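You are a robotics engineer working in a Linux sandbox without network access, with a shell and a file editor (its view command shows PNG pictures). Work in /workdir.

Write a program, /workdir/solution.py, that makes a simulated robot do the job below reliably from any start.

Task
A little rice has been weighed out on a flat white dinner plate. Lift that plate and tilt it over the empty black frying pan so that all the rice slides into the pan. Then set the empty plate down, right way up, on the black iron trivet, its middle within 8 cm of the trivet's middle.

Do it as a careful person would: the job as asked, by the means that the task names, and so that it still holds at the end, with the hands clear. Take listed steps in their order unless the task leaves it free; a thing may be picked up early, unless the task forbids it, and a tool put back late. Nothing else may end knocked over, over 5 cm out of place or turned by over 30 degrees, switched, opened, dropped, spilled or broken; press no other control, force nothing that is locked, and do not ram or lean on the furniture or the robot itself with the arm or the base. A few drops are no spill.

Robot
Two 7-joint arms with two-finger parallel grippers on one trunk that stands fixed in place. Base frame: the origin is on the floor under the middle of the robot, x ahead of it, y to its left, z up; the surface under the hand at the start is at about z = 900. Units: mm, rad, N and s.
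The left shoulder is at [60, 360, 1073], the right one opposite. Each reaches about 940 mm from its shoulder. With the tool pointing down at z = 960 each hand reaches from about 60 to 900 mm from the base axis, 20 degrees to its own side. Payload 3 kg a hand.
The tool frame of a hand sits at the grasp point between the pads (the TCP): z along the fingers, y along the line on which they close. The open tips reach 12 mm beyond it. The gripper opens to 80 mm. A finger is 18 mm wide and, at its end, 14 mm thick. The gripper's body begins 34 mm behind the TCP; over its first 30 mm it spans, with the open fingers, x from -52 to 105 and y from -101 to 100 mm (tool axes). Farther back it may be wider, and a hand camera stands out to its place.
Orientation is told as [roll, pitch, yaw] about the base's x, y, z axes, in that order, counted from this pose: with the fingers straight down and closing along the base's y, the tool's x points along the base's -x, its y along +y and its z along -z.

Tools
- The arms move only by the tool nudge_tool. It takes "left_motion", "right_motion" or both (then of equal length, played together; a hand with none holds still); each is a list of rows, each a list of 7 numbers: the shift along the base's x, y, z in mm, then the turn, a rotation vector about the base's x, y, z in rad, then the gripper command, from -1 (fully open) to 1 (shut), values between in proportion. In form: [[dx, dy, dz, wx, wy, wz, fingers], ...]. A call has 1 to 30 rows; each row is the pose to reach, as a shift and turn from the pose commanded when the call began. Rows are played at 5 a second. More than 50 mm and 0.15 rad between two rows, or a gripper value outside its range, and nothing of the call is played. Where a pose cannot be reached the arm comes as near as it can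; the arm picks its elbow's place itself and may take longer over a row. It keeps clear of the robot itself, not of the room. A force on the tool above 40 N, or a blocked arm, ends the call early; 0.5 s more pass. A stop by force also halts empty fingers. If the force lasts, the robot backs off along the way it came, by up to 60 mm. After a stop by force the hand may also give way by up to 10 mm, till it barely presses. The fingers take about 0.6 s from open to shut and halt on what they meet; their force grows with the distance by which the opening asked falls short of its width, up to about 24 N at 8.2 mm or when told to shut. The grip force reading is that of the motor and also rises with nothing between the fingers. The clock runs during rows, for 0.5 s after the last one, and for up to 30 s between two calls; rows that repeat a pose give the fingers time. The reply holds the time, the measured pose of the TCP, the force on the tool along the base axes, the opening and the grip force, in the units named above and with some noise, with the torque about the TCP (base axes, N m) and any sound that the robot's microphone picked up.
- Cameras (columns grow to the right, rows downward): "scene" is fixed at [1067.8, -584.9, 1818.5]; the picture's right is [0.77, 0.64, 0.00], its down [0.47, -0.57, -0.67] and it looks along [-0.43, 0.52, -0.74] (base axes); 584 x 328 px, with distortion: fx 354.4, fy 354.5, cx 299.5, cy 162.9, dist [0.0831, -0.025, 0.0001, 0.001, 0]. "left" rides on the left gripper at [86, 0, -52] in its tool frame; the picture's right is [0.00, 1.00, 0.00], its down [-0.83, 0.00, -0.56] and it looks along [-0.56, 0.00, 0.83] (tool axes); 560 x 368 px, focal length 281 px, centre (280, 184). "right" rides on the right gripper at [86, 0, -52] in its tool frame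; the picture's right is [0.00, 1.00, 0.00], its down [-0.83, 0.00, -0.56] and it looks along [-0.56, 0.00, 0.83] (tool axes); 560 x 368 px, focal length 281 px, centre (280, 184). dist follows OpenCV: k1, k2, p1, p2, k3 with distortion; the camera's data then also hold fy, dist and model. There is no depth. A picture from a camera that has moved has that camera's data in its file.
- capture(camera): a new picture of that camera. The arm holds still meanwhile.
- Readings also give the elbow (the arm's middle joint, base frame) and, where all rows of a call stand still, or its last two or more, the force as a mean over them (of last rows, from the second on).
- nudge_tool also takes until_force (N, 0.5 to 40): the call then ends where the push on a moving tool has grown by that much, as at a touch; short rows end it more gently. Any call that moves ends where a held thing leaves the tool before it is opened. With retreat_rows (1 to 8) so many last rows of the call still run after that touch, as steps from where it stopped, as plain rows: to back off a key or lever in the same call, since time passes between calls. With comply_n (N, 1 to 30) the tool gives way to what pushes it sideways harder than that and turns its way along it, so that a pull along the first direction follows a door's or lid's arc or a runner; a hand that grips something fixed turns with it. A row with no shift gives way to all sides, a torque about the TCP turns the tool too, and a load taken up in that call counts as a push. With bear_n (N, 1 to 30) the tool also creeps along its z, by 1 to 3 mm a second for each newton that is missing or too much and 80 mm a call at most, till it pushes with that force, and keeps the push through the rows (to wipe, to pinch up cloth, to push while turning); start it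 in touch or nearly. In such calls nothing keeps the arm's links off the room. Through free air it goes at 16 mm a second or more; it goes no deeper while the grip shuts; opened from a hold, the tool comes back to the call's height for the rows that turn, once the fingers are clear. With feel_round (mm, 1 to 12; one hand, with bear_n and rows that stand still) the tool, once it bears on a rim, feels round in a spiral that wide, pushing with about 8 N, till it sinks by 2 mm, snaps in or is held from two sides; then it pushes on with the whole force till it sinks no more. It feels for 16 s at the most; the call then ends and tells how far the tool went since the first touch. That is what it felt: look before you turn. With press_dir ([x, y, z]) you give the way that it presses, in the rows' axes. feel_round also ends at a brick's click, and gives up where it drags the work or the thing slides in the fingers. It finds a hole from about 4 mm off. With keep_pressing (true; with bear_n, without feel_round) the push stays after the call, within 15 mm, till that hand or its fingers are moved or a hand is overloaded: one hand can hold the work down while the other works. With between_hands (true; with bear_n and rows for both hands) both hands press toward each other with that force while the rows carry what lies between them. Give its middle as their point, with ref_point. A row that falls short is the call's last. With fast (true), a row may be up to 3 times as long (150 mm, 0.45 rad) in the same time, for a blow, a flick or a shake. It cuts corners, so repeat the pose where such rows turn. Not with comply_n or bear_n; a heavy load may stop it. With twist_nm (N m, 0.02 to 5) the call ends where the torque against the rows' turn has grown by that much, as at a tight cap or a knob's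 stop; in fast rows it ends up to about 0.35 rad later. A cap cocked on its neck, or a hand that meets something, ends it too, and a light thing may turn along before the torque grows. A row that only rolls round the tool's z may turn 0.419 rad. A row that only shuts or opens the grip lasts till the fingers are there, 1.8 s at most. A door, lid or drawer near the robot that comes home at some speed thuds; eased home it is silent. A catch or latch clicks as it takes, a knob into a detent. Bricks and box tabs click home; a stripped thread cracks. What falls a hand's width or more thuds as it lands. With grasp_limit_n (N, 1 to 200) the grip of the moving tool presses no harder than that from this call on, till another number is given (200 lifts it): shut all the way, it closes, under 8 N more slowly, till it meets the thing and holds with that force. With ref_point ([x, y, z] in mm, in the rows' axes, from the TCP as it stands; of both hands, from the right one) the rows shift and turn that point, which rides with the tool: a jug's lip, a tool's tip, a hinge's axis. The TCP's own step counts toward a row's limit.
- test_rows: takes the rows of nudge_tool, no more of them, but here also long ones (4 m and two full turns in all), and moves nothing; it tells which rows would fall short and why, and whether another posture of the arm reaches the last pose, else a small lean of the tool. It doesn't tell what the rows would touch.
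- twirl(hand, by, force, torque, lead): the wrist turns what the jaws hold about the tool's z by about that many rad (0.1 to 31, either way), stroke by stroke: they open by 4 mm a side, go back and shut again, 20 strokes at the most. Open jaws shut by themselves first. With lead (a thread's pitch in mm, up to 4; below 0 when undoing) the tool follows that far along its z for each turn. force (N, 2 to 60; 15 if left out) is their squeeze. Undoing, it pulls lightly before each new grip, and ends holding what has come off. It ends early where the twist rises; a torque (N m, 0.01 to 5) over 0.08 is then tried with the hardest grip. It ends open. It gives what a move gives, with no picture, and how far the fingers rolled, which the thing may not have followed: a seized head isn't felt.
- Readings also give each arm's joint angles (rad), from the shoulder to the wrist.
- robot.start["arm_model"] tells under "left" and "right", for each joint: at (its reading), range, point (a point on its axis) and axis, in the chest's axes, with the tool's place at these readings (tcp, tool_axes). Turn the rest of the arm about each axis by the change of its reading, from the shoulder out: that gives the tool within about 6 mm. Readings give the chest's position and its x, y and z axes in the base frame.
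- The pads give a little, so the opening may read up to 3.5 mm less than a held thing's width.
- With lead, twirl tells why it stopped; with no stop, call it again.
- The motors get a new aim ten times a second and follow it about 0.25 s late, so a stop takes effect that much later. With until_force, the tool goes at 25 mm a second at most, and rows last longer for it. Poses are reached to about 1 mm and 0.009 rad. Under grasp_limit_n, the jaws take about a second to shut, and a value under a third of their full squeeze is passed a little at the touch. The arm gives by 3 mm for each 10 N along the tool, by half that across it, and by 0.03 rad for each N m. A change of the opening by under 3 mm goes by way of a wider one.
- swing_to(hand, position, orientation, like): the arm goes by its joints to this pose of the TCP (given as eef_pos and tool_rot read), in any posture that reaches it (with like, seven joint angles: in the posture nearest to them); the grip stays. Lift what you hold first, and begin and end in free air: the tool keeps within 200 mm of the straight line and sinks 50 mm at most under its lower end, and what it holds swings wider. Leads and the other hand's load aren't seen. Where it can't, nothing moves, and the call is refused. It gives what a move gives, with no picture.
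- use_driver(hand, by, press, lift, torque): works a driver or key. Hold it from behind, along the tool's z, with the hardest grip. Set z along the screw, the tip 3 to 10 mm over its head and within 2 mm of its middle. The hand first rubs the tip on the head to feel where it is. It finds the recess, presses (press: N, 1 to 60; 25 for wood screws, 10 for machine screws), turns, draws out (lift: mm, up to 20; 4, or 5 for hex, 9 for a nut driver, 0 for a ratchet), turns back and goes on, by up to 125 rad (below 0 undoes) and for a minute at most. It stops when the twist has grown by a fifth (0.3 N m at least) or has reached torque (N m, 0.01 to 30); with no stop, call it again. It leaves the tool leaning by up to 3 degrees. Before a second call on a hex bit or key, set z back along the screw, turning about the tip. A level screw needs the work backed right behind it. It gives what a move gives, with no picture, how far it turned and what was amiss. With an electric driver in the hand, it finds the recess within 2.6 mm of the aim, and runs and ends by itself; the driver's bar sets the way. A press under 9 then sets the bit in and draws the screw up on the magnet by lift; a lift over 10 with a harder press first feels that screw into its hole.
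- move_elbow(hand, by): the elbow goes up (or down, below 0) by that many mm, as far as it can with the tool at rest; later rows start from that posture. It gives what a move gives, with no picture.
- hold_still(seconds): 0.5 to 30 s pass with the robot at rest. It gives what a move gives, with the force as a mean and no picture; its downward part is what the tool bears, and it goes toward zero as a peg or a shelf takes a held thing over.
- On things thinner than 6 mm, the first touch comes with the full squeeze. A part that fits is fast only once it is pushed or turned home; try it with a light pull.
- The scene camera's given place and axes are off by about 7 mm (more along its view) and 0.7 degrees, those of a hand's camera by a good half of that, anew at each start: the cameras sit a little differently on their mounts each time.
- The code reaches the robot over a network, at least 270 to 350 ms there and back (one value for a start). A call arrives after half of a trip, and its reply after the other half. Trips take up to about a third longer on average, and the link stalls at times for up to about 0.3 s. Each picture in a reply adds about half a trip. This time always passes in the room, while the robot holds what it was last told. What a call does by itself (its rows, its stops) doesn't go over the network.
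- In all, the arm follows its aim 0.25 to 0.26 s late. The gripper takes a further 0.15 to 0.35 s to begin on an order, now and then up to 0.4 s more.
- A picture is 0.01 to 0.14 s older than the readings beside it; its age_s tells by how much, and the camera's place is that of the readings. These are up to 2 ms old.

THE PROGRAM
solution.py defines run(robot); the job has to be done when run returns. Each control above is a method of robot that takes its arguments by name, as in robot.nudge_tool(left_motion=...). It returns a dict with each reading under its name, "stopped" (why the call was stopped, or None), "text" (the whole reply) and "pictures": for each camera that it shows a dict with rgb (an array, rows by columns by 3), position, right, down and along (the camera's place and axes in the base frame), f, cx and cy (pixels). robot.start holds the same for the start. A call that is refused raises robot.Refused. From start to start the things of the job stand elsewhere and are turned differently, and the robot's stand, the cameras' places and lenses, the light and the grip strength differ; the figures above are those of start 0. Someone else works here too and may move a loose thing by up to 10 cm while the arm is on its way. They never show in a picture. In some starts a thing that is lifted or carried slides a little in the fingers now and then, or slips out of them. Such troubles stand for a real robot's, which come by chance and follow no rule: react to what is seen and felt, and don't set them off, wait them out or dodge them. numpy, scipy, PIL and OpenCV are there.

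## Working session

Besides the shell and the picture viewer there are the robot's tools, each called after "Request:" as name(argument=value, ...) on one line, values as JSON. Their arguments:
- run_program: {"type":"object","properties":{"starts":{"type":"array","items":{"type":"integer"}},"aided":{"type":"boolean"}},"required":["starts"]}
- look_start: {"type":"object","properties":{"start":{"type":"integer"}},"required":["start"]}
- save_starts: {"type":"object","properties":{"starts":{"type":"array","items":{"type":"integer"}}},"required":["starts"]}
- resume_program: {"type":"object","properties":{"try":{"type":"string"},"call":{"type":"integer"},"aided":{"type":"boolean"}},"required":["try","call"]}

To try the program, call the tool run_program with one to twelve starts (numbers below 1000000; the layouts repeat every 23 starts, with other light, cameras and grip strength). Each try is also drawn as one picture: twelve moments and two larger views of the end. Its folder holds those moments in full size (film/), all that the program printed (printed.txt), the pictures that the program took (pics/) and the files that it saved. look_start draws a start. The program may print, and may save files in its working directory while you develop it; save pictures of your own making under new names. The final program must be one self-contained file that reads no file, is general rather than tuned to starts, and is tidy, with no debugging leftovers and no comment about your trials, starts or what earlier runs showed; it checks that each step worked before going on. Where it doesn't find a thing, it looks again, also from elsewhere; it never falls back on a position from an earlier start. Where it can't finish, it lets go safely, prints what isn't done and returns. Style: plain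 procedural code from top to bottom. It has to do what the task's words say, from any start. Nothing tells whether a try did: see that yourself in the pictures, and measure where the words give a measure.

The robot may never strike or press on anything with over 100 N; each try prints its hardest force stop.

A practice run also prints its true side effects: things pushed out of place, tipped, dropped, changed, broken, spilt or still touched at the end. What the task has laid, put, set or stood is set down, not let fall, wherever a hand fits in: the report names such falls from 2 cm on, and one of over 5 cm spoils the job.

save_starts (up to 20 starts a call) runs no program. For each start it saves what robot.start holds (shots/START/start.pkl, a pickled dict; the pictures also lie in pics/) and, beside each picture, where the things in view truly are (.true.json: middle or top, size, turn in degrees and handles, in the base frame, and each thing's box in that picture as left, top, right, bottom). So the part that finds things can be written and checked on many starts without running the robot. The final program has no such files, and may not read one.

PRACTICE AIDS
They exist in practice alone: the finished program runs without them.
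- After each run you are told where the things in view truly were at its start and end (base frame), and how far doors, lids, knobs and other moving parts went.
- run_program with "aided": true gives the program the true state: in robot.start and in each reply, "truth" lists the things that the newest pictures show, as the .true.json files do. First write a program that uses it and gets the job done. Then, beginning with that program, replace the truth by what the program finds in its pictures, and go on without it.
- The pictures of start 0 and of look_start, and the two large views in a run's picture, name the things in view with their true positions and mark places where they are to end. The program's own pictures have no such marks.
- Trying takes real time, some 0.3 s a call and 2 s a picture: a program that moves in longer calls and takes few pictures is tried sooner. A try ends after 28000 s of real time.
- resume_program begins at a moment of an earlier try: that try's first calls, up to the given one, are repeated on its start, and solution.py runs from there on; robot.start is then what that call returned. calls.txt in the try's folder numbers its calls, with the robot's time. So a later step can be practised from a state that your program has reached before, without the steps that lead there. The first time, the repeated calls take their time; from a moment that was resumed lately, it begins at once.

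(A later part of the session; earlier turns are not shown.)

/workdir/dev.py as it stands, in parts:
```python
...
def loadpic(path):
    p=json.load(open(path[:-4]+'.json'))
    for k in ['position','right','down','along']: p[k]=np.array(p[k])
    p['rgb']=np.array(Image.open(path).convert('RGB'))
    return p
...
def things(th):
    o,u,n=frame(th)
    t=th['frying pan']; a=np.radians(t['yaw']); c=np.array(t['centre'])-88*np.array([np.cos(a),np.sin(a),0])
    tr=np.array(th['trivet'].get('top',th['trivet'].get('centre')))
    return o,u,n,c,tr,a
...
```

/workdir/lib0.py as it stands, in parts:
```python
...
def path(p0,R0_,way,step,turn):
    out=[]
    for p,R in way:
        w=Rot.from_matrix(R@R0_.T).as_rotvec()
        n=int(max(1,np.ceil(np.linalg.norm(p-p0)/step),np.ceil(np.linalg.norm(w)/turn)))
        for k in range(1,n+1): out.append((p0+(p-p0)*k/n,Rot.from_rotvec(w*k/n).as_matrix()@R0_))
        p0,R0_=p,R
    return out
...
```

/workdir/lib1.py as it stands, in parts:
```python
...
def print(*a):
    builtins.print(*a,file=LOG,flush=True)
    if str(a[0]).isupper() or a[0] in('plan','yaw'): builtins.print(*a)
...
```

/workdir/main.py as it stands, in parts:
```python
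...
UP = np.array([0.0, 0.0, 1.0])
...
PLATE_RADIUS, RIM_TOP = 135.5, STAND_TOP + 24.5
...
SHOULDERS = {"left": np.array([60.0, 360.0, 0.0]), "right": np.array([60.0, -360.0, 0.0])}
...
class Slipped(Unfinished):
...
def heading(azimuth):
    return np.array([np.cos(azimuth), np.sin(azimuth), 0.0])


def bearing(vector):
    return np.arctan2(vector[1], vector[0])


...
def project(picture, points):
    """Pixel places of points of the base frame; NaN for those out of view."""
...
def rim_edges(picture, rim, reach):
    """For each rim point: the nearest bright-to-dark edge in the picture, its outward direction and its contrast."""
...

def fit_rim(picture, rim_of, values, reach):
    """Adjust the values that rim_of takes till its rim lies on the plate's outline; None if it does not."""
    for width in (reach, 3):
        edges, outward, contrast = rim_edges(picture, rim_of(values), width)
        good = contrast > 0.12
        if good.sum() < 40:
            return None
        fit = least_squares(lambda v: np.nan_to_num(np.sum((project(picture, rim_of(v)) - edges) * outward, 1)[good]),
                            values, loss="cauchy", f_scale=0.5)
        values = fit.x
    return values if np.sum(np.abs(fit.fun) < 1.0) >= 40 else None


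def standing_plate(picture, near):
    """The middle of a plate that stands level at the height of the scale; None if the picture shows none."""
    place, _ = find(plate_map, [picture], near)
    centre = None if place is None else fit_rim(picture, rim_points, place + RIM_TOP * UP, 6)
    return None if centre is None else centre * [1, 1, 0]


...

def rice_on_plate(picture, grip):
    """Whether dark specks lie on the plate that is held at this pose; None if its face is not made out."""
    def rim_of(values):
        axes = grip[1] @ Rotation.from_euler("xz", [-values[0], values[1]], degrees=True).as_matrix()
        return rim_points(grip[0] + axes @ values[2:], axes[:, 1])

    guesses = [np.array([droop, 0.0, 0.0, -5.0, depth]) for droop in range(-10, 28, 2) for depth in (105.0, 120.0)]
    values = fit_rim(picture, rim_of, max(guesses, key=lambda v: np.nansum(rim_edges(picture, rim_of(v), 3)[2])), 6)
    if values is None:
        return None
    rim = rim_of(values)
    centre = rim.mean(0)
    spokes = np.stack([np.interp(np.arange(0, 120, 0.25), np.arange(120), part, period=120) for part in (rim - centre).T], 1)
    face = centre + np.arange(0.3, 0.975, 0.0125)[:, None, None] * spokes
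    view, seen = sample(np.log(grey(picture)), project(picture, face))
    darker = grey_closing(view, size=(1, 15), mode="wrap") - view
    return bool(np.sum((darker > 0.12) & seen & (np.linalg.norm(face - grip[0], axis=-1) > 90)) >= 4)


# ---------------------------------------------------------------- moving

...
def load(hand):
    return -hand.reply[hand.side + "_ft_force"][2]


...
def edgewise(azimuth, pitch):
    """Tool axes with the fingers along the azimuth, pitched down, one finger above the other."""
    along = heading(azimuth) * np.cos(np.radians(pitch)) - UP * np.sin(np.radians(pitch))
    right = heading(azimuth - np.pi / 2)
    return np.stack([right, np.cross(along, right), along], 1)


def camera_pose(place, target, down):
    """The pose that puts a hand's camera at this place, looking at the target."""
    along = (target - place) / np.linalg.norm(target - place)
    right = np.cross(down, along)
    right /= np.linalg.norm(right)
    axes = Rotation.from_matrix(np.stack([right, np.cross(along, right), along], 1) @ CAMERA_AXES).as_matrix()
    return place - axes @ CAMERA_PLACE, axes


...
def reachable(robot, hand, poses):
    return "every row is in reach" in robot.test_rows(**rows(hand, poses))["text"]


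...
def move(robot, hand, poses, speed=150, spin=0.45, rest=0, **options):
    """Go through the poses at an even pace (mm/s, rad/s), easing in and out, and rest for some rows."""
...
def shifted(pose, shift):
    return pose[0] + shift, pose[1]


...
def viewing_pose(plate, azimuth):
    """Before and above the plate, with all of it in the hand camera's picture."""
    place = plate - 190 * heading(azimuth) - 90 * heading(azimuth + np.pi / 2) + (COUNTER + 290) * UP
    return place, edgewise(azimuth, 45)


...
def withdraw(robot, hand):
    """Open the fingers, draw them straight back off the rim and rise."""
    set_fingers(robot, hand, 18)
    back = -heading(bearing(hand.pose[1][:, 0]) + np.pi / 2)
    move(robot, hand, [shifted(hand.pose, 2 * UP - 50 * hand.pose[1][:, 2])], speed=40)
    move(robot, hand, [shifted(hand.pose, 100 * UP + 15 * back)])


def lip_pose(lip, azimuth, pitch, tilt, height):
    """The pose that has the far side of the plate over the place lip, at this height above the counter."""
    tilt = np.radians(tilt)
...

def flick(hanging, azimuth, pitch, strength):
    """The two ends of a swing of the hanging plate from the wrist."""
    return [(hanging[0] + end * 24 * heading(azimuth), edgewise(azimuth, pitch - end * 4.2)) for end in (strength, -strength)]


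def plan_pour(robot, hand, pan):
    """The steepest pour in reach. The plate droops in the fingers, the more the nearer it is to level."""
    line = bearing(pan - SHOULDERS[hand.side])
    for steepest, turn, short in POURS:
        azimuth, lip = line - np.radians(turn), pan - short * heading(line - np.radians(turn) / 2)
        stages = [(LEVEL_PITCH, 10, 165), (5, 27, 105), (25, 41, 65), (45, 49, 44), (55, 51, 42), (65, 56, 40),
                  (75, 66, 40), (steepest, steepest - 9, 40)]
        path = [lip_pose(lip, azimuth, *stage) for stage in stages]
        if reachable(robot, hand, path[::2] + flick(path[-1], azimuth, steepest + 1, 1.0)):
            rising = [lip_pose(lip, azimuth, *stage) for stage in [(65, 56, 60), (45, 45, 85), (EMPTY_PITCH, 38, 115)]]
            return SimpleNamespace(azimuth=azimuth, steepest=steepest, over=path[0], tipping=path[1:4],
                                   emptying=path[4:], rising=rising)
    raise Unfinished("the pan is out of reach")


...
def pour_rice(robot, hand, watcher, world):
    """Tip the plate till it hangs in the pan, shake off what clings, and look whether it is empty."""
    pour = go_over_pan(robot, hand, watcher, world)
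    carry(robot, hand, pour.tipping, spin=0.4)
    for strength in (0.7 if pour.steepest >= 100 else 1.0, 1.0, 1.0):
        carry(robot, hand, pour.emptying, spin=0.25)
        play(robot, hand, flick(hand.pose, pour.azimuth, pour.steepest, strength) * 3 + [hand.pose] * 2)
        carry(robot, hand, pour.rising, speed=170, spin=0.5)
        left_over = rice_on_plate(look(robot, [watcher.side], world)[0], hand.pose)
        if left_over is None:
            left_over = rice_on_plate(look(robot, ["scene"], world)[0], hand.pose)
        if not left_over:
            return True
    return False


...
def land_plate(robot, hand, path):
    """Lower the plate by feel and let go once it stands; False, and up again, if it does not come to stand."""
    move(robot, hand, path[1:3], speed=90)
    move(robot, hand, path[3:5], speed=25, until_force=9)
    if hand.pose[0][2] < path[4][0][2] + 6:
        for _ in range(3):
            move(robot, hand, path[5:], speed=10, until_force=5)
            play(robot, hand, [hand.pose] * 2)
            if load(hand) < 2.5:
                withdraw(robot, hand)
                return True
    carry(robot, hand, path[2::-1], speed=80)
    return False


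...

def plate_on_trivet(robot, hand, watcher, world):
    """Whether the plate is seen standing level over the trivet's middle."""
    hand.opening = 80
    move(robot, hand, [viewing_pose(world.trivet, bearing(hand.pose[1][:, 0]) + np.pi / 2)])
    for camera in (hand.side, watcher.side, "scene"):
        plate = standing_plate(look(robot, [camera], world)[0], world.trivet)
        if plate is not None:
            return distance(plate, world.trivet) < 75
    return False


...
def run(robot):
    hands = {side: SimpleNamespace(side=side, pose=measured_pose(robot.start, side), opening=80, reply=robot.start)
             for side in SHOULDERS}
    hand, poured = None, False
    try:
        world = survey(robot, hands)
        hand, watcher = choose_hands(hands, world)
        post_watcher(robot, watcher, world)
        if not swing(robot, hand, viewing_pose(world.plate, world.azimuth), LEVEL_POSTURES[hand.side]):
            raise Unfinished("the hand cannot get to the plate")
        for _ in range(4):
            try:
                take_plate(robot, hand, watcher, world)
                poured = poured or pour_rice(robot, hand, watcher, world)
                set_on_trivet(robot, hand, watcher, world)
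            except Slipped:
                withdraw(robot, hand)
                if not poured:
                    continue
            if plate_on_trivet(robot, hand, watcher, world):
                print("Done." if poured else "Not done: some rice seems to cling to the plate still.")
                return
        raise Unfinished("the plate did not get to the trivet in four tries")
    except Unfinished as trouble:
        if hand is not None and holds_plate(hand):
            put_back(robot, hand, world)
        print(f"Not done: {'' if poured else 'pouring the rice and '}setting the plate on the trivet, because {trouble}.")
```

```bash
cd /workdir && python - <<'E'
s=open('main.py').read()
a=s.index('def fit_rim'); b=s.index('def standing_plate')
s=s[:a]+'''def fit_rim(picture, rim_of, values):
    """Adjust the values that rim_of takes till its rim lies on the plate's outline; None if it does not."""
    def misses(change):
        return np.nan_to_num(np.sum((project(picture, rim_of(values + change)) - edges) * outward, 1)[good], nan=9.0)

    for reach, loss in ((7, "soft_l1"), (3, "cauchy")):
        edges, outward, contrast = rim_edges(picture, rim_of(values), reach)
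        good = contrast > 0.12
        if good.sum() < 40:
            return None
        fit = least_squares(misses, np.zeros(len(values)), bounds=(-25, 25), loss=loss, f_scale=0.5)
        values = values + fit.x
    return values if np.sum(np.abs(fit.fun) < 1.0) >= 40 else None


'''+s[b:]
s=s.replace("fit_rim(picture, rim_points, place + RIM_TOP * UP, 6)","fit_rim(picture, rim_points, place + RIM_TOP * UP)")
s=s.replace("rim_edges(picture, rim_of(v), 3)[2])), 6)","rim_edges(picture, rim_of(v), 3)[2])))")
open('main.py','w').write(s)
E
cat > t7.py <<'E'
from main import *
import dev,glob,re,os,json
np.set_printoptions(precision=1,suppress=True,linewidth=200)
for d in sorted(glob.glob('runs/01[456]_start*')):
    i=int(d.split('start')[1]); s,th=dev.load(i); o=dev.things(th)[0]
    for f in sorted(glob.glob(d+'/pics/00[5-9]_*.png')):
        p=dev.loadpic(f)
        if 'scene' in f: continue
        r=standing_plate(p,o)
        print(f, None if r is None else (r-o)[:2], 'range',round(np.linalg.norm(p['position']-o-RIM_TOP*UP)))
E
python t7.py; ls runs/016_*/rice* runs/015_*/rice* runs/014_*/rice*
```

```text
runs/014_start13/pics/007_left.png [7.1 0.2] range 306
runs/014_start13/pics/009_right.png [ 6.8 -3. ] range 893
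runs/014_start14/pics/007_left.png [-1.1  1.1] range 302
runs/014_start14/pics/009_right.png [-2.9  4.9] range 870
runs/015_start15/pics/007_left.png [ 1.3 -2.3] range 303
runs/015_start15/pics/009_right.png [-0.7 -0.3] range 796
runs/015_start16/pics/007_left.png [-6.2  0.7] range 300
runs/015_start16/pics/009_right.png [1.7 0.3] range 828
runs/015_start17/pics/007_left.png [-2.6 -1. ] range 303
runs/015_start17/pics/009_right.png [-3.8 -4. ] range 832
runs/015_start18/pics/007_left.png [-1.9 -2.6] range 303
runs/015_start18/pics/008_right.png [-4.6 -3.3] range 809
runs/015_start19/pics/007_left.png [ 0.1 -2.8] range 299
runs/015_start19/pics/008_right.png [5.1 0.6] range 850
runs/015_start20/pics/007_left.png [-6.4 -1. ] range 308
runs/015_start20/pics/009_right.png [ 0.3 -2.6] range 901
runs/015_start21/pics/007_left.png [-2.5 -2. ] range 304
runs/015_start21/pics/009_right.png [-3.9 -5.8] range 880
runs/015_start22/pics/007_left.png None range 306
runs/015_start22/pics/008_right.png [-7.5 -0.3] range 823
runs/015_start28/pics/007_right.png [-2.  -4.3] range 274
runs/015_start28/pics/009_left.png [-1.6 -1.2] range 554
runs/015_start30/pics/007_left.png [-7. -2.] range 300
runs/015_start30/pics/009_right.png [ 3.5 -4.4] range 931
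runs/016_start1/pics/005_right.png [ 0.9 -0.8] range 827
runs/016_start1/pics/007_left.png [-1.3  2.9] range 405
runs/016_start1/pics/009_right.png [ 0.9 -0.9] range 827
runs/016_start16/pics/005_right.png [1.3 0. ] range 828
runs/016_start16/pics/007_left.png [-1.8 -2.1] range 403
runs/016_start16/pics/009_right.png [1.5 0. ] range 828
runs/016_start19/pics/005_right.png [6.1 1.8] range 850
runs/016_start19/pics/007_left.png [ 3.5 -4.1] range 402
runs/016_start19/pics/009_right.png [6.2 2.1] range 850
runs/016_start28/pics/005_left.png [-1.7 -1.3] range 554
runs/016_start28/pics/007_right.png [-0.9 -3.6] range 384
runs/016_start28/pics/009_left.png [-1.7 -1.1] range 554
runs/016_start30/pics/005_right.png [ 3.7 -3.8] range 931
runs/016_start30/pics/007_left.png [-4.9 -2.7] range 401
runs/016_start30/pics/009_right.png [ 3.6 -4.4] range 931
runs/016_start7/pics/005_right.png [ 1.5 -3.4] range 949
runs/016_start7/pics/007_left.png [ 2.8 -3.4] range 401
runs/016_start7/pics/009_right.png [ 1.6 -3.3] range 949
runs/014_start13/rice_030_right.pkl
runs/014_start14/rice_027_right.pkl
runs/015_start15/rice_027_right.pkl
runs/015_start18/rice_036_right.pkl
runs/015_start20/rice_040_right.pkl
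runs/015_start30/rice_048_right.pkl
runs/016_start1/rice_027_right.pkl
runs/016_start28/rice_033_left.pkl
runs/016_start28/rice_038_left.pkl
runs/016_start28/rice_043_left.pkl
runs/016_start30/rice_037_right.pkl
```

```bash
cd /workdir && cat > t6.py <<'E'
import sys,pickle,glob,re,main
from main import *
from PIL import Image,ImageDraw
src=open('main.py').read(); a=src.index('def rice_on_plate'); b=src.index('# ---------------------------------------------------------------- moving')
code=re.sub(r'return bool\((.*)\)\n',r'return (\1),darker,face,values,seen\n',src[a:b]).replace('def rice_on_plate','def dbg'); exec(code)
tiles=[]
for f in sum([sorted(glob.glob(g)) for g in sys.argv[1:]],[]):
    pic,pose=pickle.load(open(f,'rb')); out=dbg(pic,pose)
    c=project(pic,pose[0]+110*pose[1][:,2]); S=int(170*pic['f']/np.linalg.norm(pose[0]+110*pose[1][:,2]-pic['position']))
    x,y=np.nan_to_num(c).astype(int)
    im=Image.fromarray(pic['rgb']).crop((x-S,y-S,x+S,y+S)).resize((300,300),Image.BICUBIC)
    T=Image.new('RGB',(600,300)); T.paste(im,(0,0))
    if out is None: txt='None'
    else:
        r,d,face,v,seen=out; d=d*seen*(np.linalg.norm(face-pose[0],axis=-1)>90)
        nrm=np.cross(face[-1,0]-face[-1,240],face[-1,120]-face[-1,360]); nrm/=np.linalg.norm(nrm); ray=pic['position']-face[-1].mean(0)
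        txt=f'{r} {d.max():.2f} {(d>.08).sum()} {(d>.12).sum()} cos{nrm@ray/np.linalg.norm(ray):.2f}'
        dr=ImageDraw.Draw(T); q=(project(pic,face)-[x-S,y-S]+.5)*150/S
        T.paste(im,(300,0))
        for pt in q[-1][::6]: dr.point((pt[0]+300,pt[1]),fill='lime')
        for pt in q[d>.08]: dr.point((pt[0]+300,pt[1]),fill='blue')
        for pt in q[d>.12]: dr.point((pt[0]+300,pt[1]),fill='red')
        txt+=f' {v.round(0)}'
    print(f,txt)
    ImageDraw.Draw(T).text((3,3),f[5:]+'  '+txt,fill='yellow'); tiles.append(T)
W=Image.new('RGB',(1800,300*((len(tiles)+2)//3)))
for j,T in enumerate(tiles): W.paste(T,(600*(j%3),300*(j//3)))
W.save('m0.png')
E
python t6.py 'runs/01[456]_*/rice*.pkl'
```

```text
runs/014_start13/rice_030_right.pkl False 0.11 4 0 cos-0.61 [ 15.   1.  -0.  -5. 115.]
runs/014_start14/rice_027_right.pkl False 0.12 17 0 cos-0.33 [ -0.   0.   4.  -7. 105.]
runs/015_start15/rice_027_right.pkl False 0.06 0 0 cos-0.57 [ 13.   0.   4.  -4. 111.]
runs/015_start18/rice_036_right.pkl True 0.14 82 10 cos-0.14 [-10.  -0.  -0.  -9. 102.]
runs/015_start20/rice_040_right.pkl True 0.30 45 24 cos-0.27 [ -3.  -4.   3.  -1. 103.]
runs/015_start30/rice_048_right.pkl True 0.30 204 105 cos-0.16 [ -8.  -0.  -8. -13. 103.]
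runs/016_start1/rice_027_right.pkl False 0.02 0 0 cos-0.85 [  5.  -0.   4.  14. 104.]
runs/016_start28/rice_033_left.pkl True 0.71 305 220 cos-0.35 [ -9.  -1.   9.  -2. 120.]
runs/016_start28/rice_038_left.pkl True 0.35 223 154 cos-0.35 [ -8.  -1.  12.   3. 134.]
runs/016_start28/rice_043_left.pkl True 0.33 155 111 cos-0.34 [ -8.  -1.   8.   3. 140.]
runs/016_start30/rice_037_right.pkl False 0.05 0 0 cos-0.67 [ -8.   1.   4. -15. 117.]
```

View /workdir/m0.png

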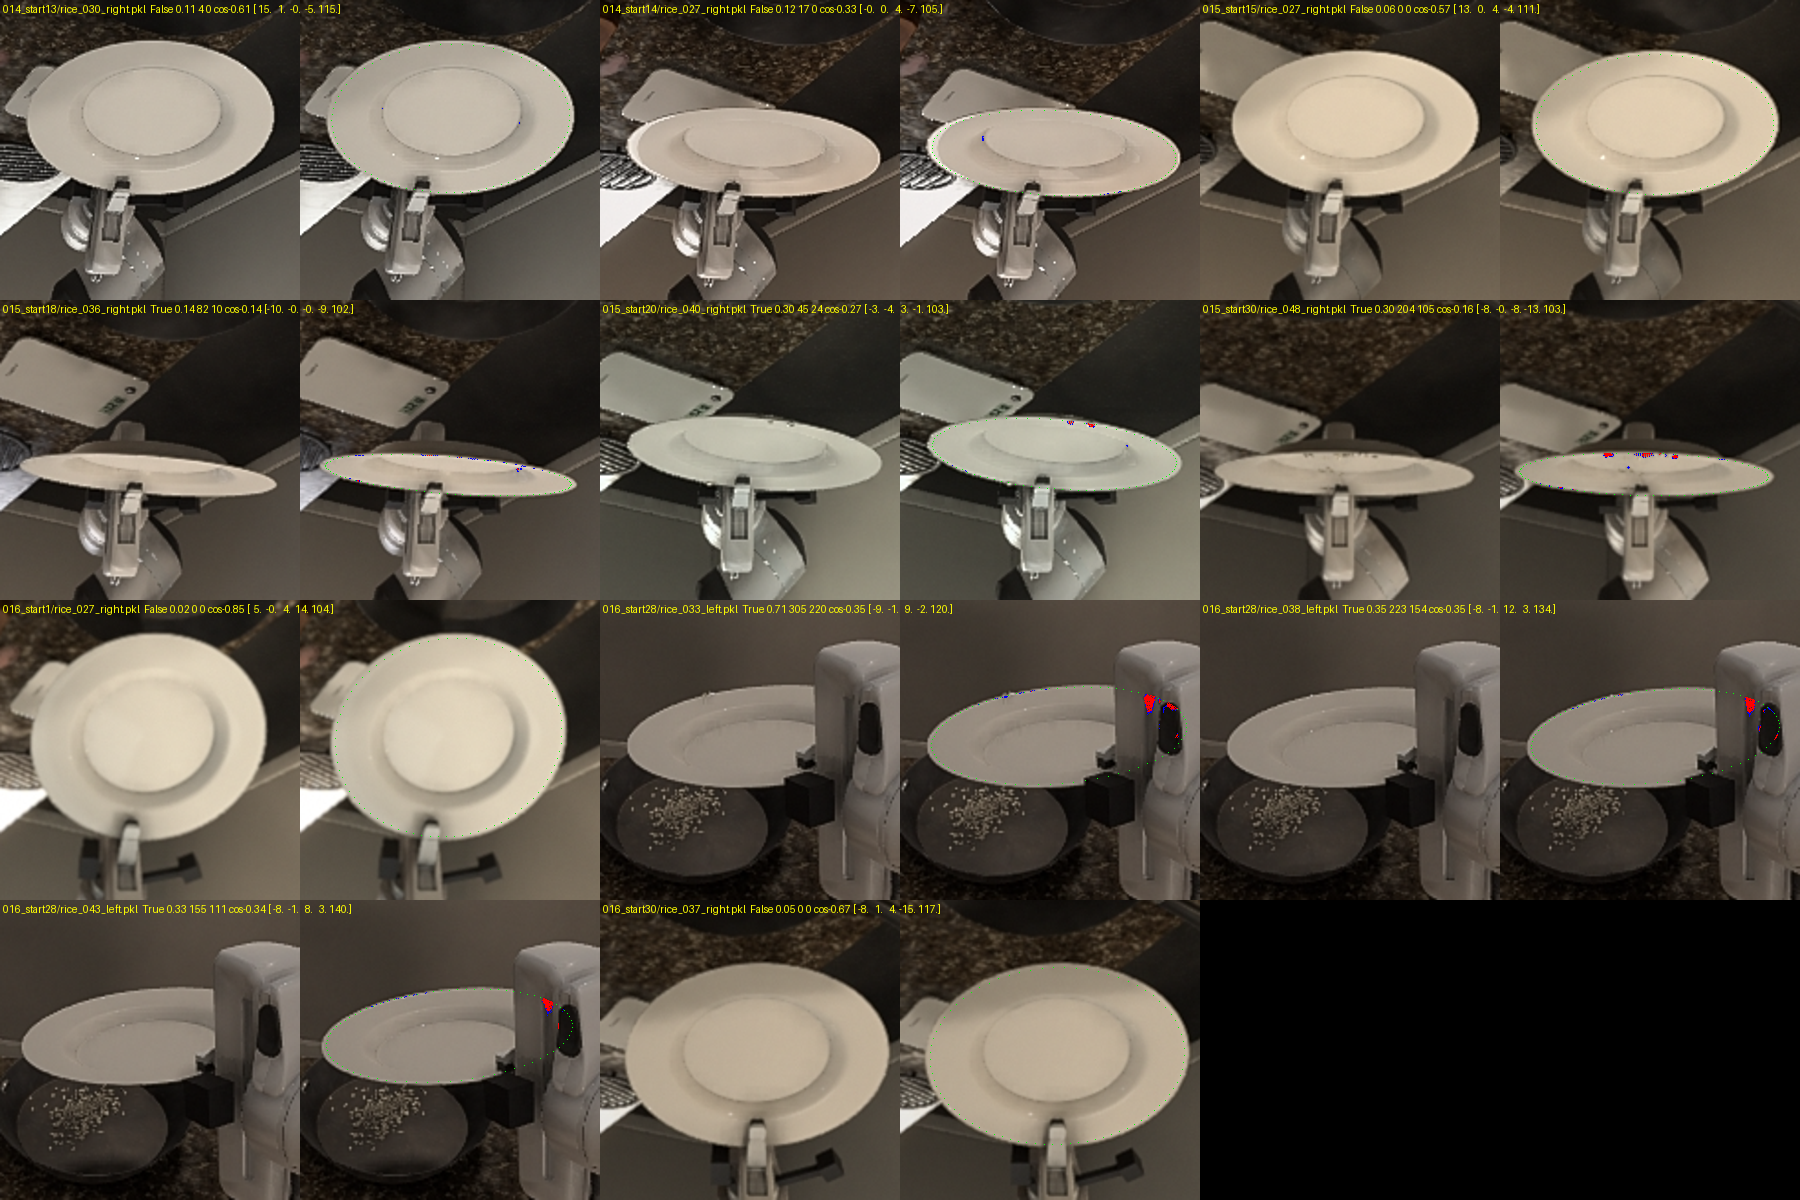

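```bash
cd /workdir && python - <<'E'
import pickle,numpy as np
from PIL import Image
W=Image.new('RGB',(1680,1000))
for j,f in enumerate(['033','038']):
    pic,pose=pickle.load(open(f'runs/016_start28/rice_{f}_left.pkl','rb'))
    im=Image.fromarray(pic['rgb']); W.paste(im.resize((840,552),Image.BICUBIC),(840*j,0))
    from main import project
    c=project(pic,pose[0]+110*pose[1][:,2]).astype(int)
    W.paste(im.crop((c[0]-110,c[1]-60,c[0]+30,c[1]+14)).resize((840,444),Image.BICUBIC),(840*j,552))
W.save('m0.png')
E
cat runs/016_start28/log.txt | cut -c1-200
```

```text
      find plate_map ['0', '0', '0'] (array([624., 150.]), None) err[36.  0.]
      find pan_map ['0', '0', '0'] (array([ 651., -318.]), None) err[-0.5 -0.2]
      find trivet_map ['0', '0', '0'] (array([576., 420.]), None) err[44. -6.]
      find plate_map ['0'] (array([624., 150.]), None) err[36.  0.]
      find plate_map ['0'] (array([582., 153.]), None) err[-6.  3.]
      find plate_map ['0'] (array([591., 150.]), None) err[3. 0.]
      edge (np.float64(-2.0), np.float64(128.0))
  1 swing            t  7.6 [ 571.  266. 1381.] pit  91 Fz -0.3 T-0.00 w80.0 f  0 | tilt  0 dist 466.1 side-375
      joints [-0.2 -0.2 -0.   1.8  1.2  1.6  1.5]
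  2 swing            t 10.6 [ 431.   67. 1190.] pit  45 Fz  0.2 T 0.00 w79.8 f  0 | tilt  0 dist 314.6 side-90
      joints [ 1.6 -0.2 -0.5  2.1 -1.   1.  -0. ]
  3 approach_plate   t 12.1 [ 431.   67. 1190.] pit  45 Fz -0.5 T-0.02 w79.8 f  0 | tilt  0 dist 314.6 side-89
      find plate_map ['006_right'] (array([588., 147.]), '006_right') err[ 0. -3.]
      standing [587.1 146.4   0. ] err[-0.9 -3.6]
      find plate_map ['004_left'] (array([587.1, 149.4]), '004_left') err[-0.9 -0.6]
      find plate_map ['005_scene'] (array([623.1, 149.4]), '005_scene') err[35.1 -0.6]
      find plate_map ['006_right'] (array([587.1, 146.4]), '006_right') err[-0.9 -3.6]
      edge (np.float64(-1.0), np.float64(131.0))
      find plate_map ['004_left'] (array([587.1, 149.4]), '004_left') err[-0.9 -0.6]
      find plate_map ['005_scene'] (array([623.1, 149.4]), '005_scene') err[35.1 -0.6]
  7 approach_plate   t 17.7 [429. 151. 952.] pit  12 Fz  0.4 T 0.00 w16.3 f  0 | tilt  0 dist 160.8 side -5
      find plate_map ['008_left'] (array([587.1, 149.4]), '008_left') err[-0.9 -0.6]
      find plate_map ['009_scene'] (array([623.1, 149.4]), '009_scene') err[35.1 -0.6]
 10 draw_plate_out   t 21.4 [474. 150. 942.] pit  12 Fz  0.5 T 0.02 w16.4 f  0 | tilt  0 dist 115.0 side -5
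 11 draw_plate_out   t 23.0 [473. 150. 942.] pit  12 Fz  0.8 T 0.00 w 2.4 f 44 | tilt  1 dist 115.3 side -5
 12 draw_plate_out   t 25.2 [424. 177. 942.] pit  12 Fz  0.3 T 0.07 w 2.4 f 44 | tilt  1 dist 115.8 side -5
 13 grip_deep        t 26.8 [424. 177. 942.] pit  12 Fz  0.0 T-0.03 w18.2 f  0 | tilt  0 dist 116.1 side -5
 14 grip_deep        t 28.2 [425. 177. 935.] pit   3 Fz -0.7 T 0.01 w18.2 f  0 | tilt  0 dist 114.1 side -5
 15 grip_deep        t 30.2 [442. 177. 934.] pit   3 Fz  0.2 T 0.03 w18.2 f  0 | tilt  0 dist 100.1 side -3
 16 grip_deep        t 32.8 [442. 176. 933.] pit   4 Fz -0.2 T-0.60 w 7.3 f 44 | tilt  5 dist 100.9 side -4
 17 take_plate       t 35.4 [442. 177. 974.] pit  -3 Fz -7.5 T-0.64 w 7.3 f 44 | tilt 12 dist 101.1 side -4
 18 take_plate       t 38.0 [ 441.  176. 1098.] pit  -6 Fz -5.6 T-0.63 w 7.0 f 44 | tilt 15 dist 101.4 side  2
 20 go_over_pan      t 43.1 [ 513. -114. 1100.] pit  -6 Fz -6.2 T-0.64 w 7.0 f 44 | tilt 16 dist 101.5 side  3
      find pan_map ['021_left'] None 
      find pan_map ['022_right', '023_scene'] (array([ 639., -309.]), '023_scene') err[-12.5   8.8]
 25 go_over_pan      t 46.8 [ 498. -106. 1100.] pit  -6 Fz -6.9 T-0.60 w 6.8 f 45 | tilt 16 dist 101.6 side  3
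      find pan_map ['026_left'] None 
      find pan_map ['027_right', '028_scene'] (array([ 639., -309.]), '028_scene') err[-12.5   8.8]
 29 pour_rice        t 52.4 [ 538. -169. 1119.] pit  45 Fz -6.0 T-0.48 w 6.8 f 44 | tilt 35 dist 101.5 side  3
 30 pour_rice        t 58.2 [ 634. -315. 1176.] pit 104 Fz -5.8 T-0.07 w 5.2 f 45 | tilt 83 dist 101.7 side  3
 31 pour_rice        t 60.6 [ 634. -314. 1177.] pit 104 Fz -5.9 T-0.03 w 5.2 f 44 | tilt 83 dist 101.8 side  3
 32 pour_rice        t 65.0 [ 522. -142. 1157.] pit  25 Fz -6.4 T-0.57 w 6.6 f 44 | tilt 17 dist 102.9 side  3
      RICE True
 34 pour_rice        t 72.5 [ 634. -314. 1176.] pit 103 Fz -5.5 T 0.09 w 3.7 f 43 | tilt 89 dist 106.5 side  3
 35 pour_rice        t 73.7 [ 634. -314. 1177.] pit 104 Fz -6.1 T 0.11 w 3.7 f 44 | tilt 89 dist 106.0 side  3
 36 pour_rice        t 76.1 [ 634. -314. 1176.] pit 104 Fz -6.2 T 0.12 w 3.4 f 45 | tilt 91 dist 106.5 side  3
 37 pour_rice        t 80.6 [ 522. -143. 1156.] pit  25 Fz -6.4 T-0.62 w 2.9 f 44 | tilt 17 dist 110.3 side  3
      RICE True
 39 pour_rice        t 88.1 [ 634. -315. 1177.] pit 104 Fz -5.8 T 0.14 w 1.8 f 43 | tilt 92 dist 122.7 side  3
 40 pour_rice        t 89.3 [ 634. -315. 1177.] pit 104 Fz -5.8 T 0.09 w 1.8 f 44 | tilt 92 dist 122.9 side  3
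 41 pour_rice        t 91.7 [ 632. -316. 1178.] pit 104 Fz -6.4 T 0.08 w 1.3 f 44 | tilt 92 dist 126.3 side  3
 42 pour_rice        t 96.2 [ 523. -142. 1156.] pit  25 Fz -5.7 T-0.69 w 1.4 f 44 | tilt 17 dist 127.2 side  4
      RICE True
      find trivet_map ['044_left', '045_scene'] (array([540., 417.]), '045_scene') err[ 8. -9.]
 46 set_on_trivet    t101.7 [ 488.  175. 1160.] pit  25 Fz -6.0 T-0.67 w 1.4 f 44 | tilt 17 dist 127.5 side  3
      test: right hand would fall short: row 1, 2, 3, 4, 5, 6, 7 (row 1: the arm is stretched; short by 37.0 mm and 0.0 rad; no clear posture reaches the last pose from her
      LANDING 13 edge -132
 49 set_on_trivet    t105.4 [ 492.  405. 1149.] pit  25 Fz -6.9 T-0.64 w 1.4 f 44 | tilt 17 dist 127.2 side  3
      find trivet_map ['050_right', '051_left', '052_scene'] (array([540., 417.]), '052_scene') err[ 8. -9.]
 53 land_plate       t110.0 [ 455.  397. 1020.] pit   5 Fz -5.9 T-0.85 w 1.5 f 44 | tilt  3 dist 127.4 side  3
 54 land_plate       t113.9 [434. 393. 948.] pit   7 Fz -7.2 T-0.73 w 1.5 f 44 | tilt  1 dist 127.1 side  3
 55 land_plate       t116.1 [435. 393. 940.] pit   7 Fz -4.0 T-0.62 w 1.4 f 44 | tilt  1 dist 127.2 side  3 stopped in row 7 (right hand): the force on the tool changed by as much as was asked; the co
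 56 land_plate       t117.3 [435. 393. 940.] pit   7 Fz -4.0 T-0.65 w 1.4 f 44 | tilt  1 dist 127.0 side  3
 57 land_plate       t118.7 [435. 393. 940.] pit   7 Fz -2.1 T-0.62 w 1.4 f 44 | tilt  1 dist 127.0 side  4 stopped in row 3 (right hand): the force on the tool changed by as much as was asked; the co
 58 land_plate       t119.9 [435. 393. 941.] pit   7 Fz -2.3 T-0.57 w 1.6 f 44 | tilt  1 dist 126.9 side  3
 59 withdraw         t121.5 [435. 393. 940.] pit   8 Fz  0.4 T-0.01 w17.8 f  0 | tilt  0 dist 126.8 side  4
 60 withdraw         t123.7 [387. 382. 948.] pit   8 Fz -0.6 T 0.00 w17.8 f  0 | tilt  0 dist 176.4 side  3
 61 withdraw         t124.9 [386. 381. 957.] pit   8 Fz -0.8 T 0.01 w17.8 f  0 | tilt  0 dist 179.3 side  3 right hand out of reach, approached as far as the arm can: row 2 (row 2: the arm would meet 
 62 plate_on_trivet  t126.5 [386. 381. 957.] pit   8 Fz  0.0 T 0.00 w79.8 f  0 | tilt  0 dist 179.3 side  3 right hand out of reach, approached as far as the arm can: row 1 (row 1: the arm would meet 
      find plate_map ['063_right'] (array([555., 408.]), '063_right') err[ -4. -10.]
      standing [553.7 404.5   0. ] err[ -5.3 -13.5]
```

View /workdir/m0.png

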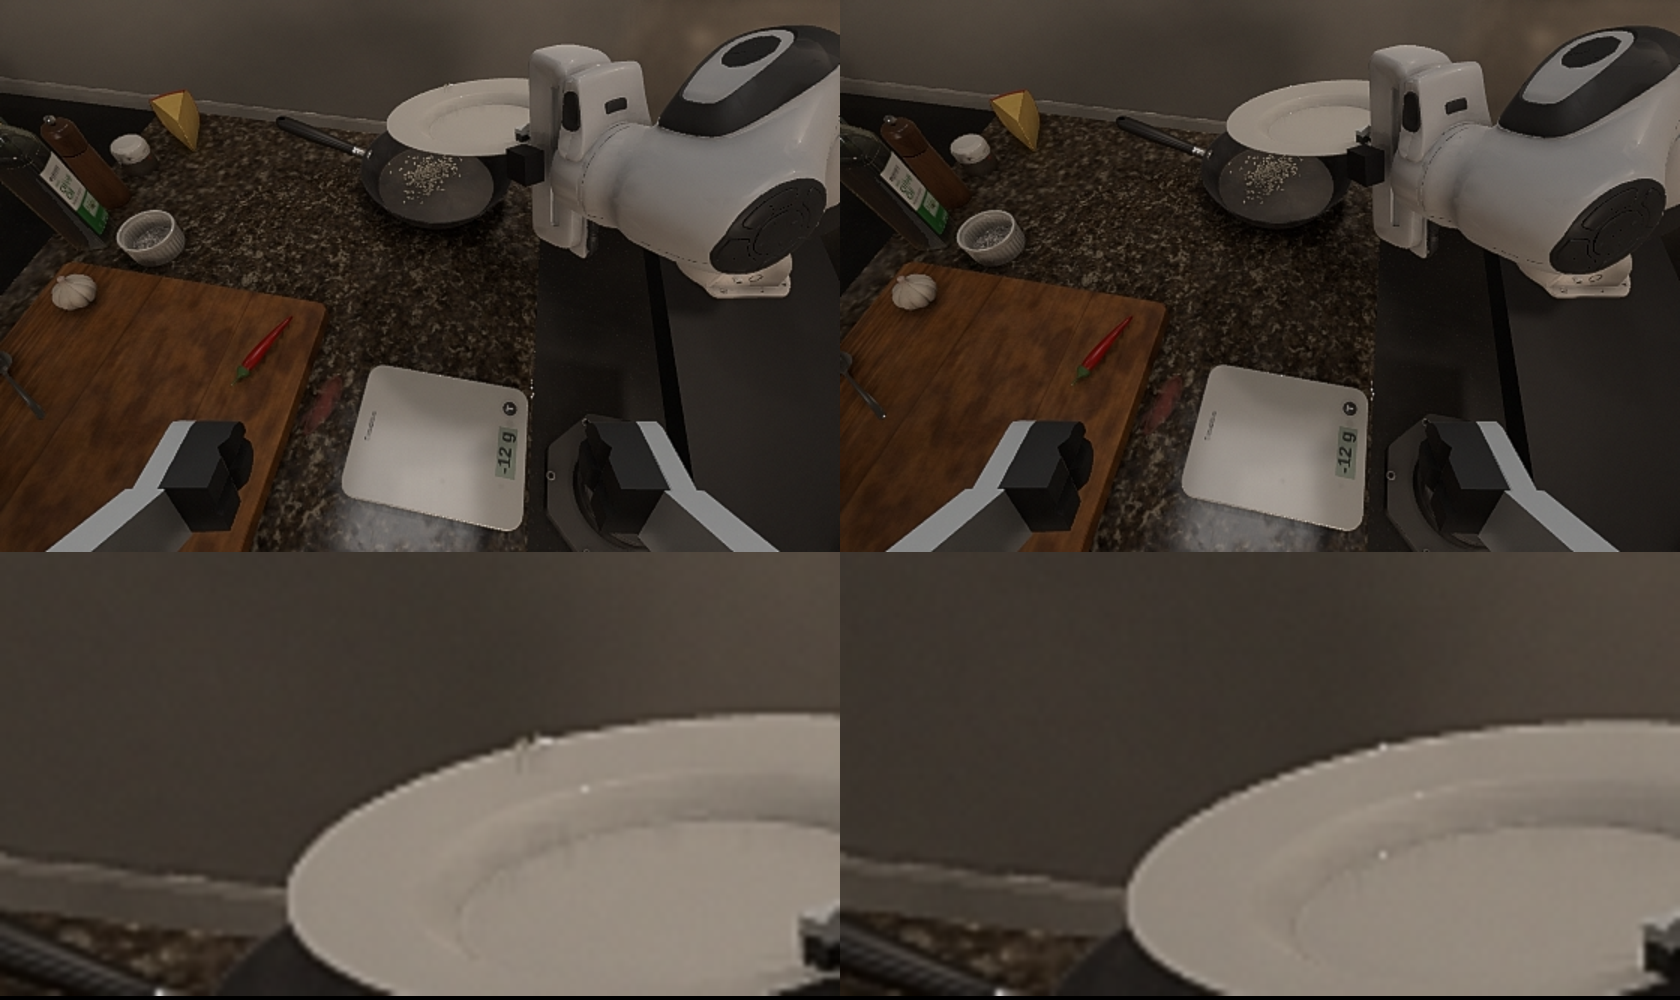

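```bash
cd /workdir && grep -h "^ 6[12] " runs/016_start28/log.txt | cut -c100-; grep -n "out of reach" runs/016_start28/calls.txt | cut -c1-600 | head; sed -n 380,398p main.py; cat runs/015_start16/log.txt | cut -c1-220 | tail -14;  cat runs/015_start17/log.txt | cut -c1-220 | tail -14
```

```text
 side  3 right hand out of reach, approached as far as the arm can: row 2 (row 2: the arm would meet the other arm; sho
 side  3 right hand out of reach, approached as far as the arm can: row 1 (row 1: the arm would meet the other arm; sho

def survey(robot, hands):
    """Find the three things and the counter's edge, looking from further places till all are seen."""
    pictures = list(robot.start["pictures"].values())
    lookouts = [(side, np.array([x, y * sign, COUNTER + 520]), np.array([x + 120, y * sign, COUNTER]))
                for x, y in ((400, 260), (560, 400), (560, 160)) for side, sign in (("right", -1), ("left", 1))]
    while True:
        plate, pan, trivet = (find(score_map, pictures)[0] for score_map in (plate_map, pan_map, trivet_map))
        edge = None if plate is None else counter_edge(pictures, plate)
        missing = [name for name, found in (("plate", plate), ("pan", pan), ("trivet", trivet), ("counter's edge", edge))
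                   if found is None]
        if not missing:
            return SimpleNamespace(plate=plate, pan=pan, trivet=trivet, azimuth=edge[0], inward=heading(edge[0]),
                                   left=heading(edge[0] + np.pi / 2), edge=None, trims={})
        if not lookouts:
            raise Unfinished("the " + " and the ".join(missing) + " could not be found")
        side, place, target = lookouts.pop(0)
        if swing(robot, hands[side], camera_pose(place, target, heading(0.0))):
            pictures.append(capture(robot, side))
  7 approach_plate   t 16.2 [619. 229. 952.] pit  12 Fz  0.1 T 0.01 w16.3 f  0 | tilt  0 dist 163.2 side -3
      find plate_map ['008_right'] (array([737.6, 118.9]), '008_right') err[3.6 3.9]
      find plate_map ['009_scene'] (array([734.6, 124.9]), '009_scene') err[0.6 9.9]
 10 take_plate       t 19.7 [649. 197. 942.] pit  12 Fz -0.2 T 0.04 w16.3 f  0 | tilt  0 dist 119.2 side -4
 11 take_plate       t 21.5 [649. 198. 942.] pit  12 Fz  0.5 T-0.03 w 2.0 f 30 | tilt  1 dist 120.0 side -3
 12 take_plate       t 23.9 [631. 257. 943.] pit  12 Fz -0.3 T 0.01 w 2.0 f 30 | tilt  1 dist 119.4 side -3
 13 take_plate       t 25.6 [631. 258. 942.] pit  12 Fz -0.6 T 0.01 w18.0 f  0 | tilt  0 dist 119.5 side -3
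 14 take_plate       t 27.0 [633. 257. 935.] pit   3 Fz -0.7 T 0.04 w18.0 f  0 | tilt  0 dist 117.7 side -1
 15 take_plate       t 29.0 [645. 245. 933.] pit   3 Fz  0.9 T-0.00 w18.0 f  0 | tilt  0 dist 100.6 side -1
 16 take_plate       t 30.8 [644. 246. 932.] pit   4 Fz  0.2 T-0.46 w 7.6 f 31 | tilt  4 dist 101.0 side -2
 17 take_plate       t 33.6 [645. 245. 973.] pit  -3 Fz -4.9 T-0.59 w 7.6 f 30 | tilt 11 dist 100.8 side -2
 18 take_plate       t 36.4 [ 645.  244. 1101.] pit  -6 Fz -0.8 T-0.01 w 0.0 f 23 | tilt  0 dist 203.5 side -1 stopped in row 10 (left hand): the held thing left the tool; the commanded pose is now the measured one
 19 let_go           t 38.1 [ 645.  244. 1101.] pit  -6 Fz  0.0 T-0.02 w30.0 f  0 | tilt  0 dist 203.5 side -1
 20 let_go           t 40.9 [ 609.  279. 1096.] pit  -6 Fz  0.1 T 0.04 w30.0 f  0 | tilt  0 dist 230.6 side -1
  7 approach_plate   t 17.5 [586. 190. 952.] pit  12 Fz  0.8 T-0.04 w15.9 f  0 | tilt  0 dist 160.0 side -3
      find plate_map ['008_right'] (array([699.4,  80.9]), '008_right') err[0.4 1.9]
      find plate_map ['009_scene'] (array([684.4,  89.9]), '009_scene') err[-14.6  10.9]
 10 take_plate       t 21.2 [616. 159. 942.] pit  12 Fz  0.4 T-0.01 w16.1 f  0 | tilt  0 dist 116.0 side -3
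 11 take_plate       t 22.8 [616. 160. 942.] pit  12 Fz -0.6 T-0.04 w 2.4 f 25 | tilt  1 dist 116.1 side -2
 12 take_plate       t 25.5 [598. 222. 942.] pit  12 Fz  0.6 T-0.04 w 2.4 f 25 | tilt  1 dist 116.2 side -2
 13 take_plate       t 27.3 [598. 223. 943.] pit  12 Fz  0.4 T 0.01 w17.7 f  0 | tilt  0 dist 116.5 side -2
 14 take_plate       t 28.8 [600. 222. 936.] pit   3 Fz  0.3 T-0.02 w17.7 f  0 | tilt  0 dist 114.1 side -2
 15 take_plate       t 30.9 [611. 210. 933.] pit   3 Fz  0.6 T 0.03 w17.7 f  0 | tilt  0 dist  99.7 side -1
 16 take_plate       t 32.7 [612. 210. 932.] pit   4 Fz -0.2 T-0.55 w 8.5 f 25 | tilt  4 dist 100.3 side -1
 17 take_plate       t 35.6 [612. 210. 973.] pit  -3 Fz -6.4 T-0.69 w 9.3 f 25 | tilt  4 dist 106.7 side -1
 18 take_plate       t 38.0 [ 610.  209. 1094.] pit  -6 Fz -0.9 T-0.01 w 0.0 f 20 | tilt  0 dist 203.0 side  1 stopped in row 8 (left hand): the held thing left the tool; the commanded pose is now the measured one
 19 let_go           t 39.9 [ 610.  210. 1094.] pit  -6 Fz  0.9 T 0.01 w29.9 f  0 | tilt  0 dist 202.7 side  1
 20 let_go           t 42.7 [ 576.  246. 1089.] pit  -6 Fz -1.2 T-0.00 w29.9 f  0 | tilt  0 dist 232.2 side  2
```

```bash
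cd /workdir && python - <<'E'
s=open('main.py').read()
def rep(a,b):
    global s
    assert s.count(a)==1,a
    s=s.replace(a,b)
rep('''    rim = rim_of(values)
    centre = rim.mean(0)
''','''    rim = rim_of(values)
    centre = rim.mean(0)
    normal, sight = np.cross(rim[0] - centre, rim[30] - centre), np.asarray(picture["position"]) - centre
    if normal @ sight < 0.25 * np.linalg.norm(normal) * np.linalg.norm(sight):
        return None
''')
rep("(np.linalg.norm(face - grip[0], axis=-1) > 90)) >= 4)","(np.linalg.norm(face - grip[0], axis=-1) > 150)) >= 4)")
rep('''def flick(hanging, azimuth, pitch, strength):
    """The two ends of a swing of the hanging plate from the wrist."""
    return [(hanging[0] + end * 24 * heading(azimuth), edgewise(azimuth, pitch - end * 4.2)) for end in (strength, -strength)]
''','''def flick(hanging, azimuth, pitch):
    """The two ends of a swing of the hanging plate from the wrist."""
    return [(hanging[0] + end * 24 * heading(azimuth), edgewise(azimuth, pitch - end * 4.2)) for end in (1, -1)]
''')
rep("flick(path[-1], azimuth, steepest + 1, 1.0)","flick(path[-1], azimuth, steepest + 1)")
rep('''    for strength in (0.7 if pour.steepest >= 100 else 1.0, 1.0, 1.0):
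''','''    for _ in range(2):
''')
rep("flick(hand.pose, pour.azimuth, pour.steepest, strength) * 3","flick(hand.pose, pour.azimuth, pour.steepest) * 4")
rep('''            if load(hand) < 2.5:
                withdraw(robot, hand)
                return True
''','''            if load(hand) < 2.5:
                break
        if load(hand) < 4.5:
            withdraw(robot, hand)
            return True
''')
rep('''    back = -heading(bearing(hand.pose[1][:, 0]) + np.pi / 2)
    move(robot, hand, [shifted(hand.pose, 2 * UP - 50 * hand.pose[1][:, 2])], speed=40)
    move(robot, hand, [shifted(hand.pose, 100 * UP + 15 * back)])
''','''    move(robot, hand, [shifted(hand.pose, 2 * UP - 50 * hand.pose[1][:, 2])], speed=40)
    rise = 100 * UP - 15 * heading(azimuth_of(hand))
    if not reachable(robot, hand, [shifted(hand.pose, rise)]):
        move(robot, hand, [shifted(hand.pose, [0.0, 0.4 * SHOULDERS[hand.side][1], 10.0])], speed=80, until_force=10)
    move(robot, hand, [shifted(hand.pose, rise)])
''')
rep('''def camera_pose(place, target, down):''','''def azimuth_of(hand):
    """The azimuth of a hand that is held edgewise."""
    return bearing(hand.pose[1][:, 0]) + np.pi / 2


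def camera_pose(place, target, down):''')
rep('''    move(robot, hand, [viewing_pose(world.trivet, bearing(hand.pose[1][:, 0]) + np.pi / 2)])
    for camera in (hand.side, watcher.side, "scene"):
''','''    move(robot, hand, [viewing_pose(world.trivet, azimuth_of(hand))])
    for camera in (hand.side, "scene"):
''')
rep("def plate_on_trivet(robot, hand, watcher, world):","def plate_on_trivet(robot, hand, world):")
rep("if plate_on_trivet(robot, hand, watcher, world):","if plate_on_trivet(robot, hand, world):")
open('main.py','w').write(s)
E
python t6.py 'runs/01[456]_*/rice*.pkl'; cat main.py spy.py > solution.py
```

```text
runs/014_start13/rice_030_right.pkl None
runs/014_start14/rice_027_right.pkl None
runs/015_start15/rice_027_right.pkl None
runs/015_start18/rice_036_right.pkl None
runs/015_start20/rice_040_right.pkl None
runs/015_start30/rice_048_right.pkl None
runs/016_start1/rice_027_right.pkl None
runs/016_start28/rice_033_left.pkl None
runs/016_start28/rice_038_left.pkl None
runs/016_start28/rice_043_left.pkl None
runs/016_start30/rice_037_right.pkl None
```

```bash
cd /workdir && sed -i 's/normal, sight = np.cross(rim\[0\] - centre, rim\[30\] - centre)/normal, sight = np.cross(rim[30] - centre, rim[0] - centre)/' main.py && python t6.py 'runs/01[456]_*/rice*.pkl'; cat main.py spy.py > solution.py
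```

```text
runs/014_start13/rice_030_right.pkl False 0.11 4 0 cos-0.61 [ 15.   1.  -0.  -5. 115.]
runs/014_start14/rice_027_right.pkl False 0.12 17 0 cos-0.33 [ -0.   0.   4.  -7. 105.]
runs/015_start15/rice_027_right.pkl False 0.06 0 0 cos-0.57 [ 13.   0.   4.  -4. 111.]
runs/015_start18/rice_036_right.pkl None
runs/015_start20/rice_040_right.pkl True 0.30 45 24 cos-0.27 [ -3.  -4.   3.  -1. 103.]
runs/015_start30/rice_048_right.pkl None
runs/016_start1/rice_027_right.pkl False 0.02 0 0 cos-0.85 [  5.  -0.   4.  14. 104.]
runs/016_start28/rice_033_left.pkl True 0.71 305 220 cos-0.35 [ -9.  -1.   9.  -2. 120.]
runs/016_start28/rice_038_left.pkl True 0.35 223 154 cos-0.35 [ -8.  -1.  12.   3. 134.]
runs/016_start28/rice_043_left.pkl True 0.33 155 111 cos-0.34 [ -8.  -1.   8.   3. 140.]
runs/016_start30/rice_037_right.pkl False 0.05 0 0 cos-0.67 [ -8.   1.   4. -15. 117.]
```

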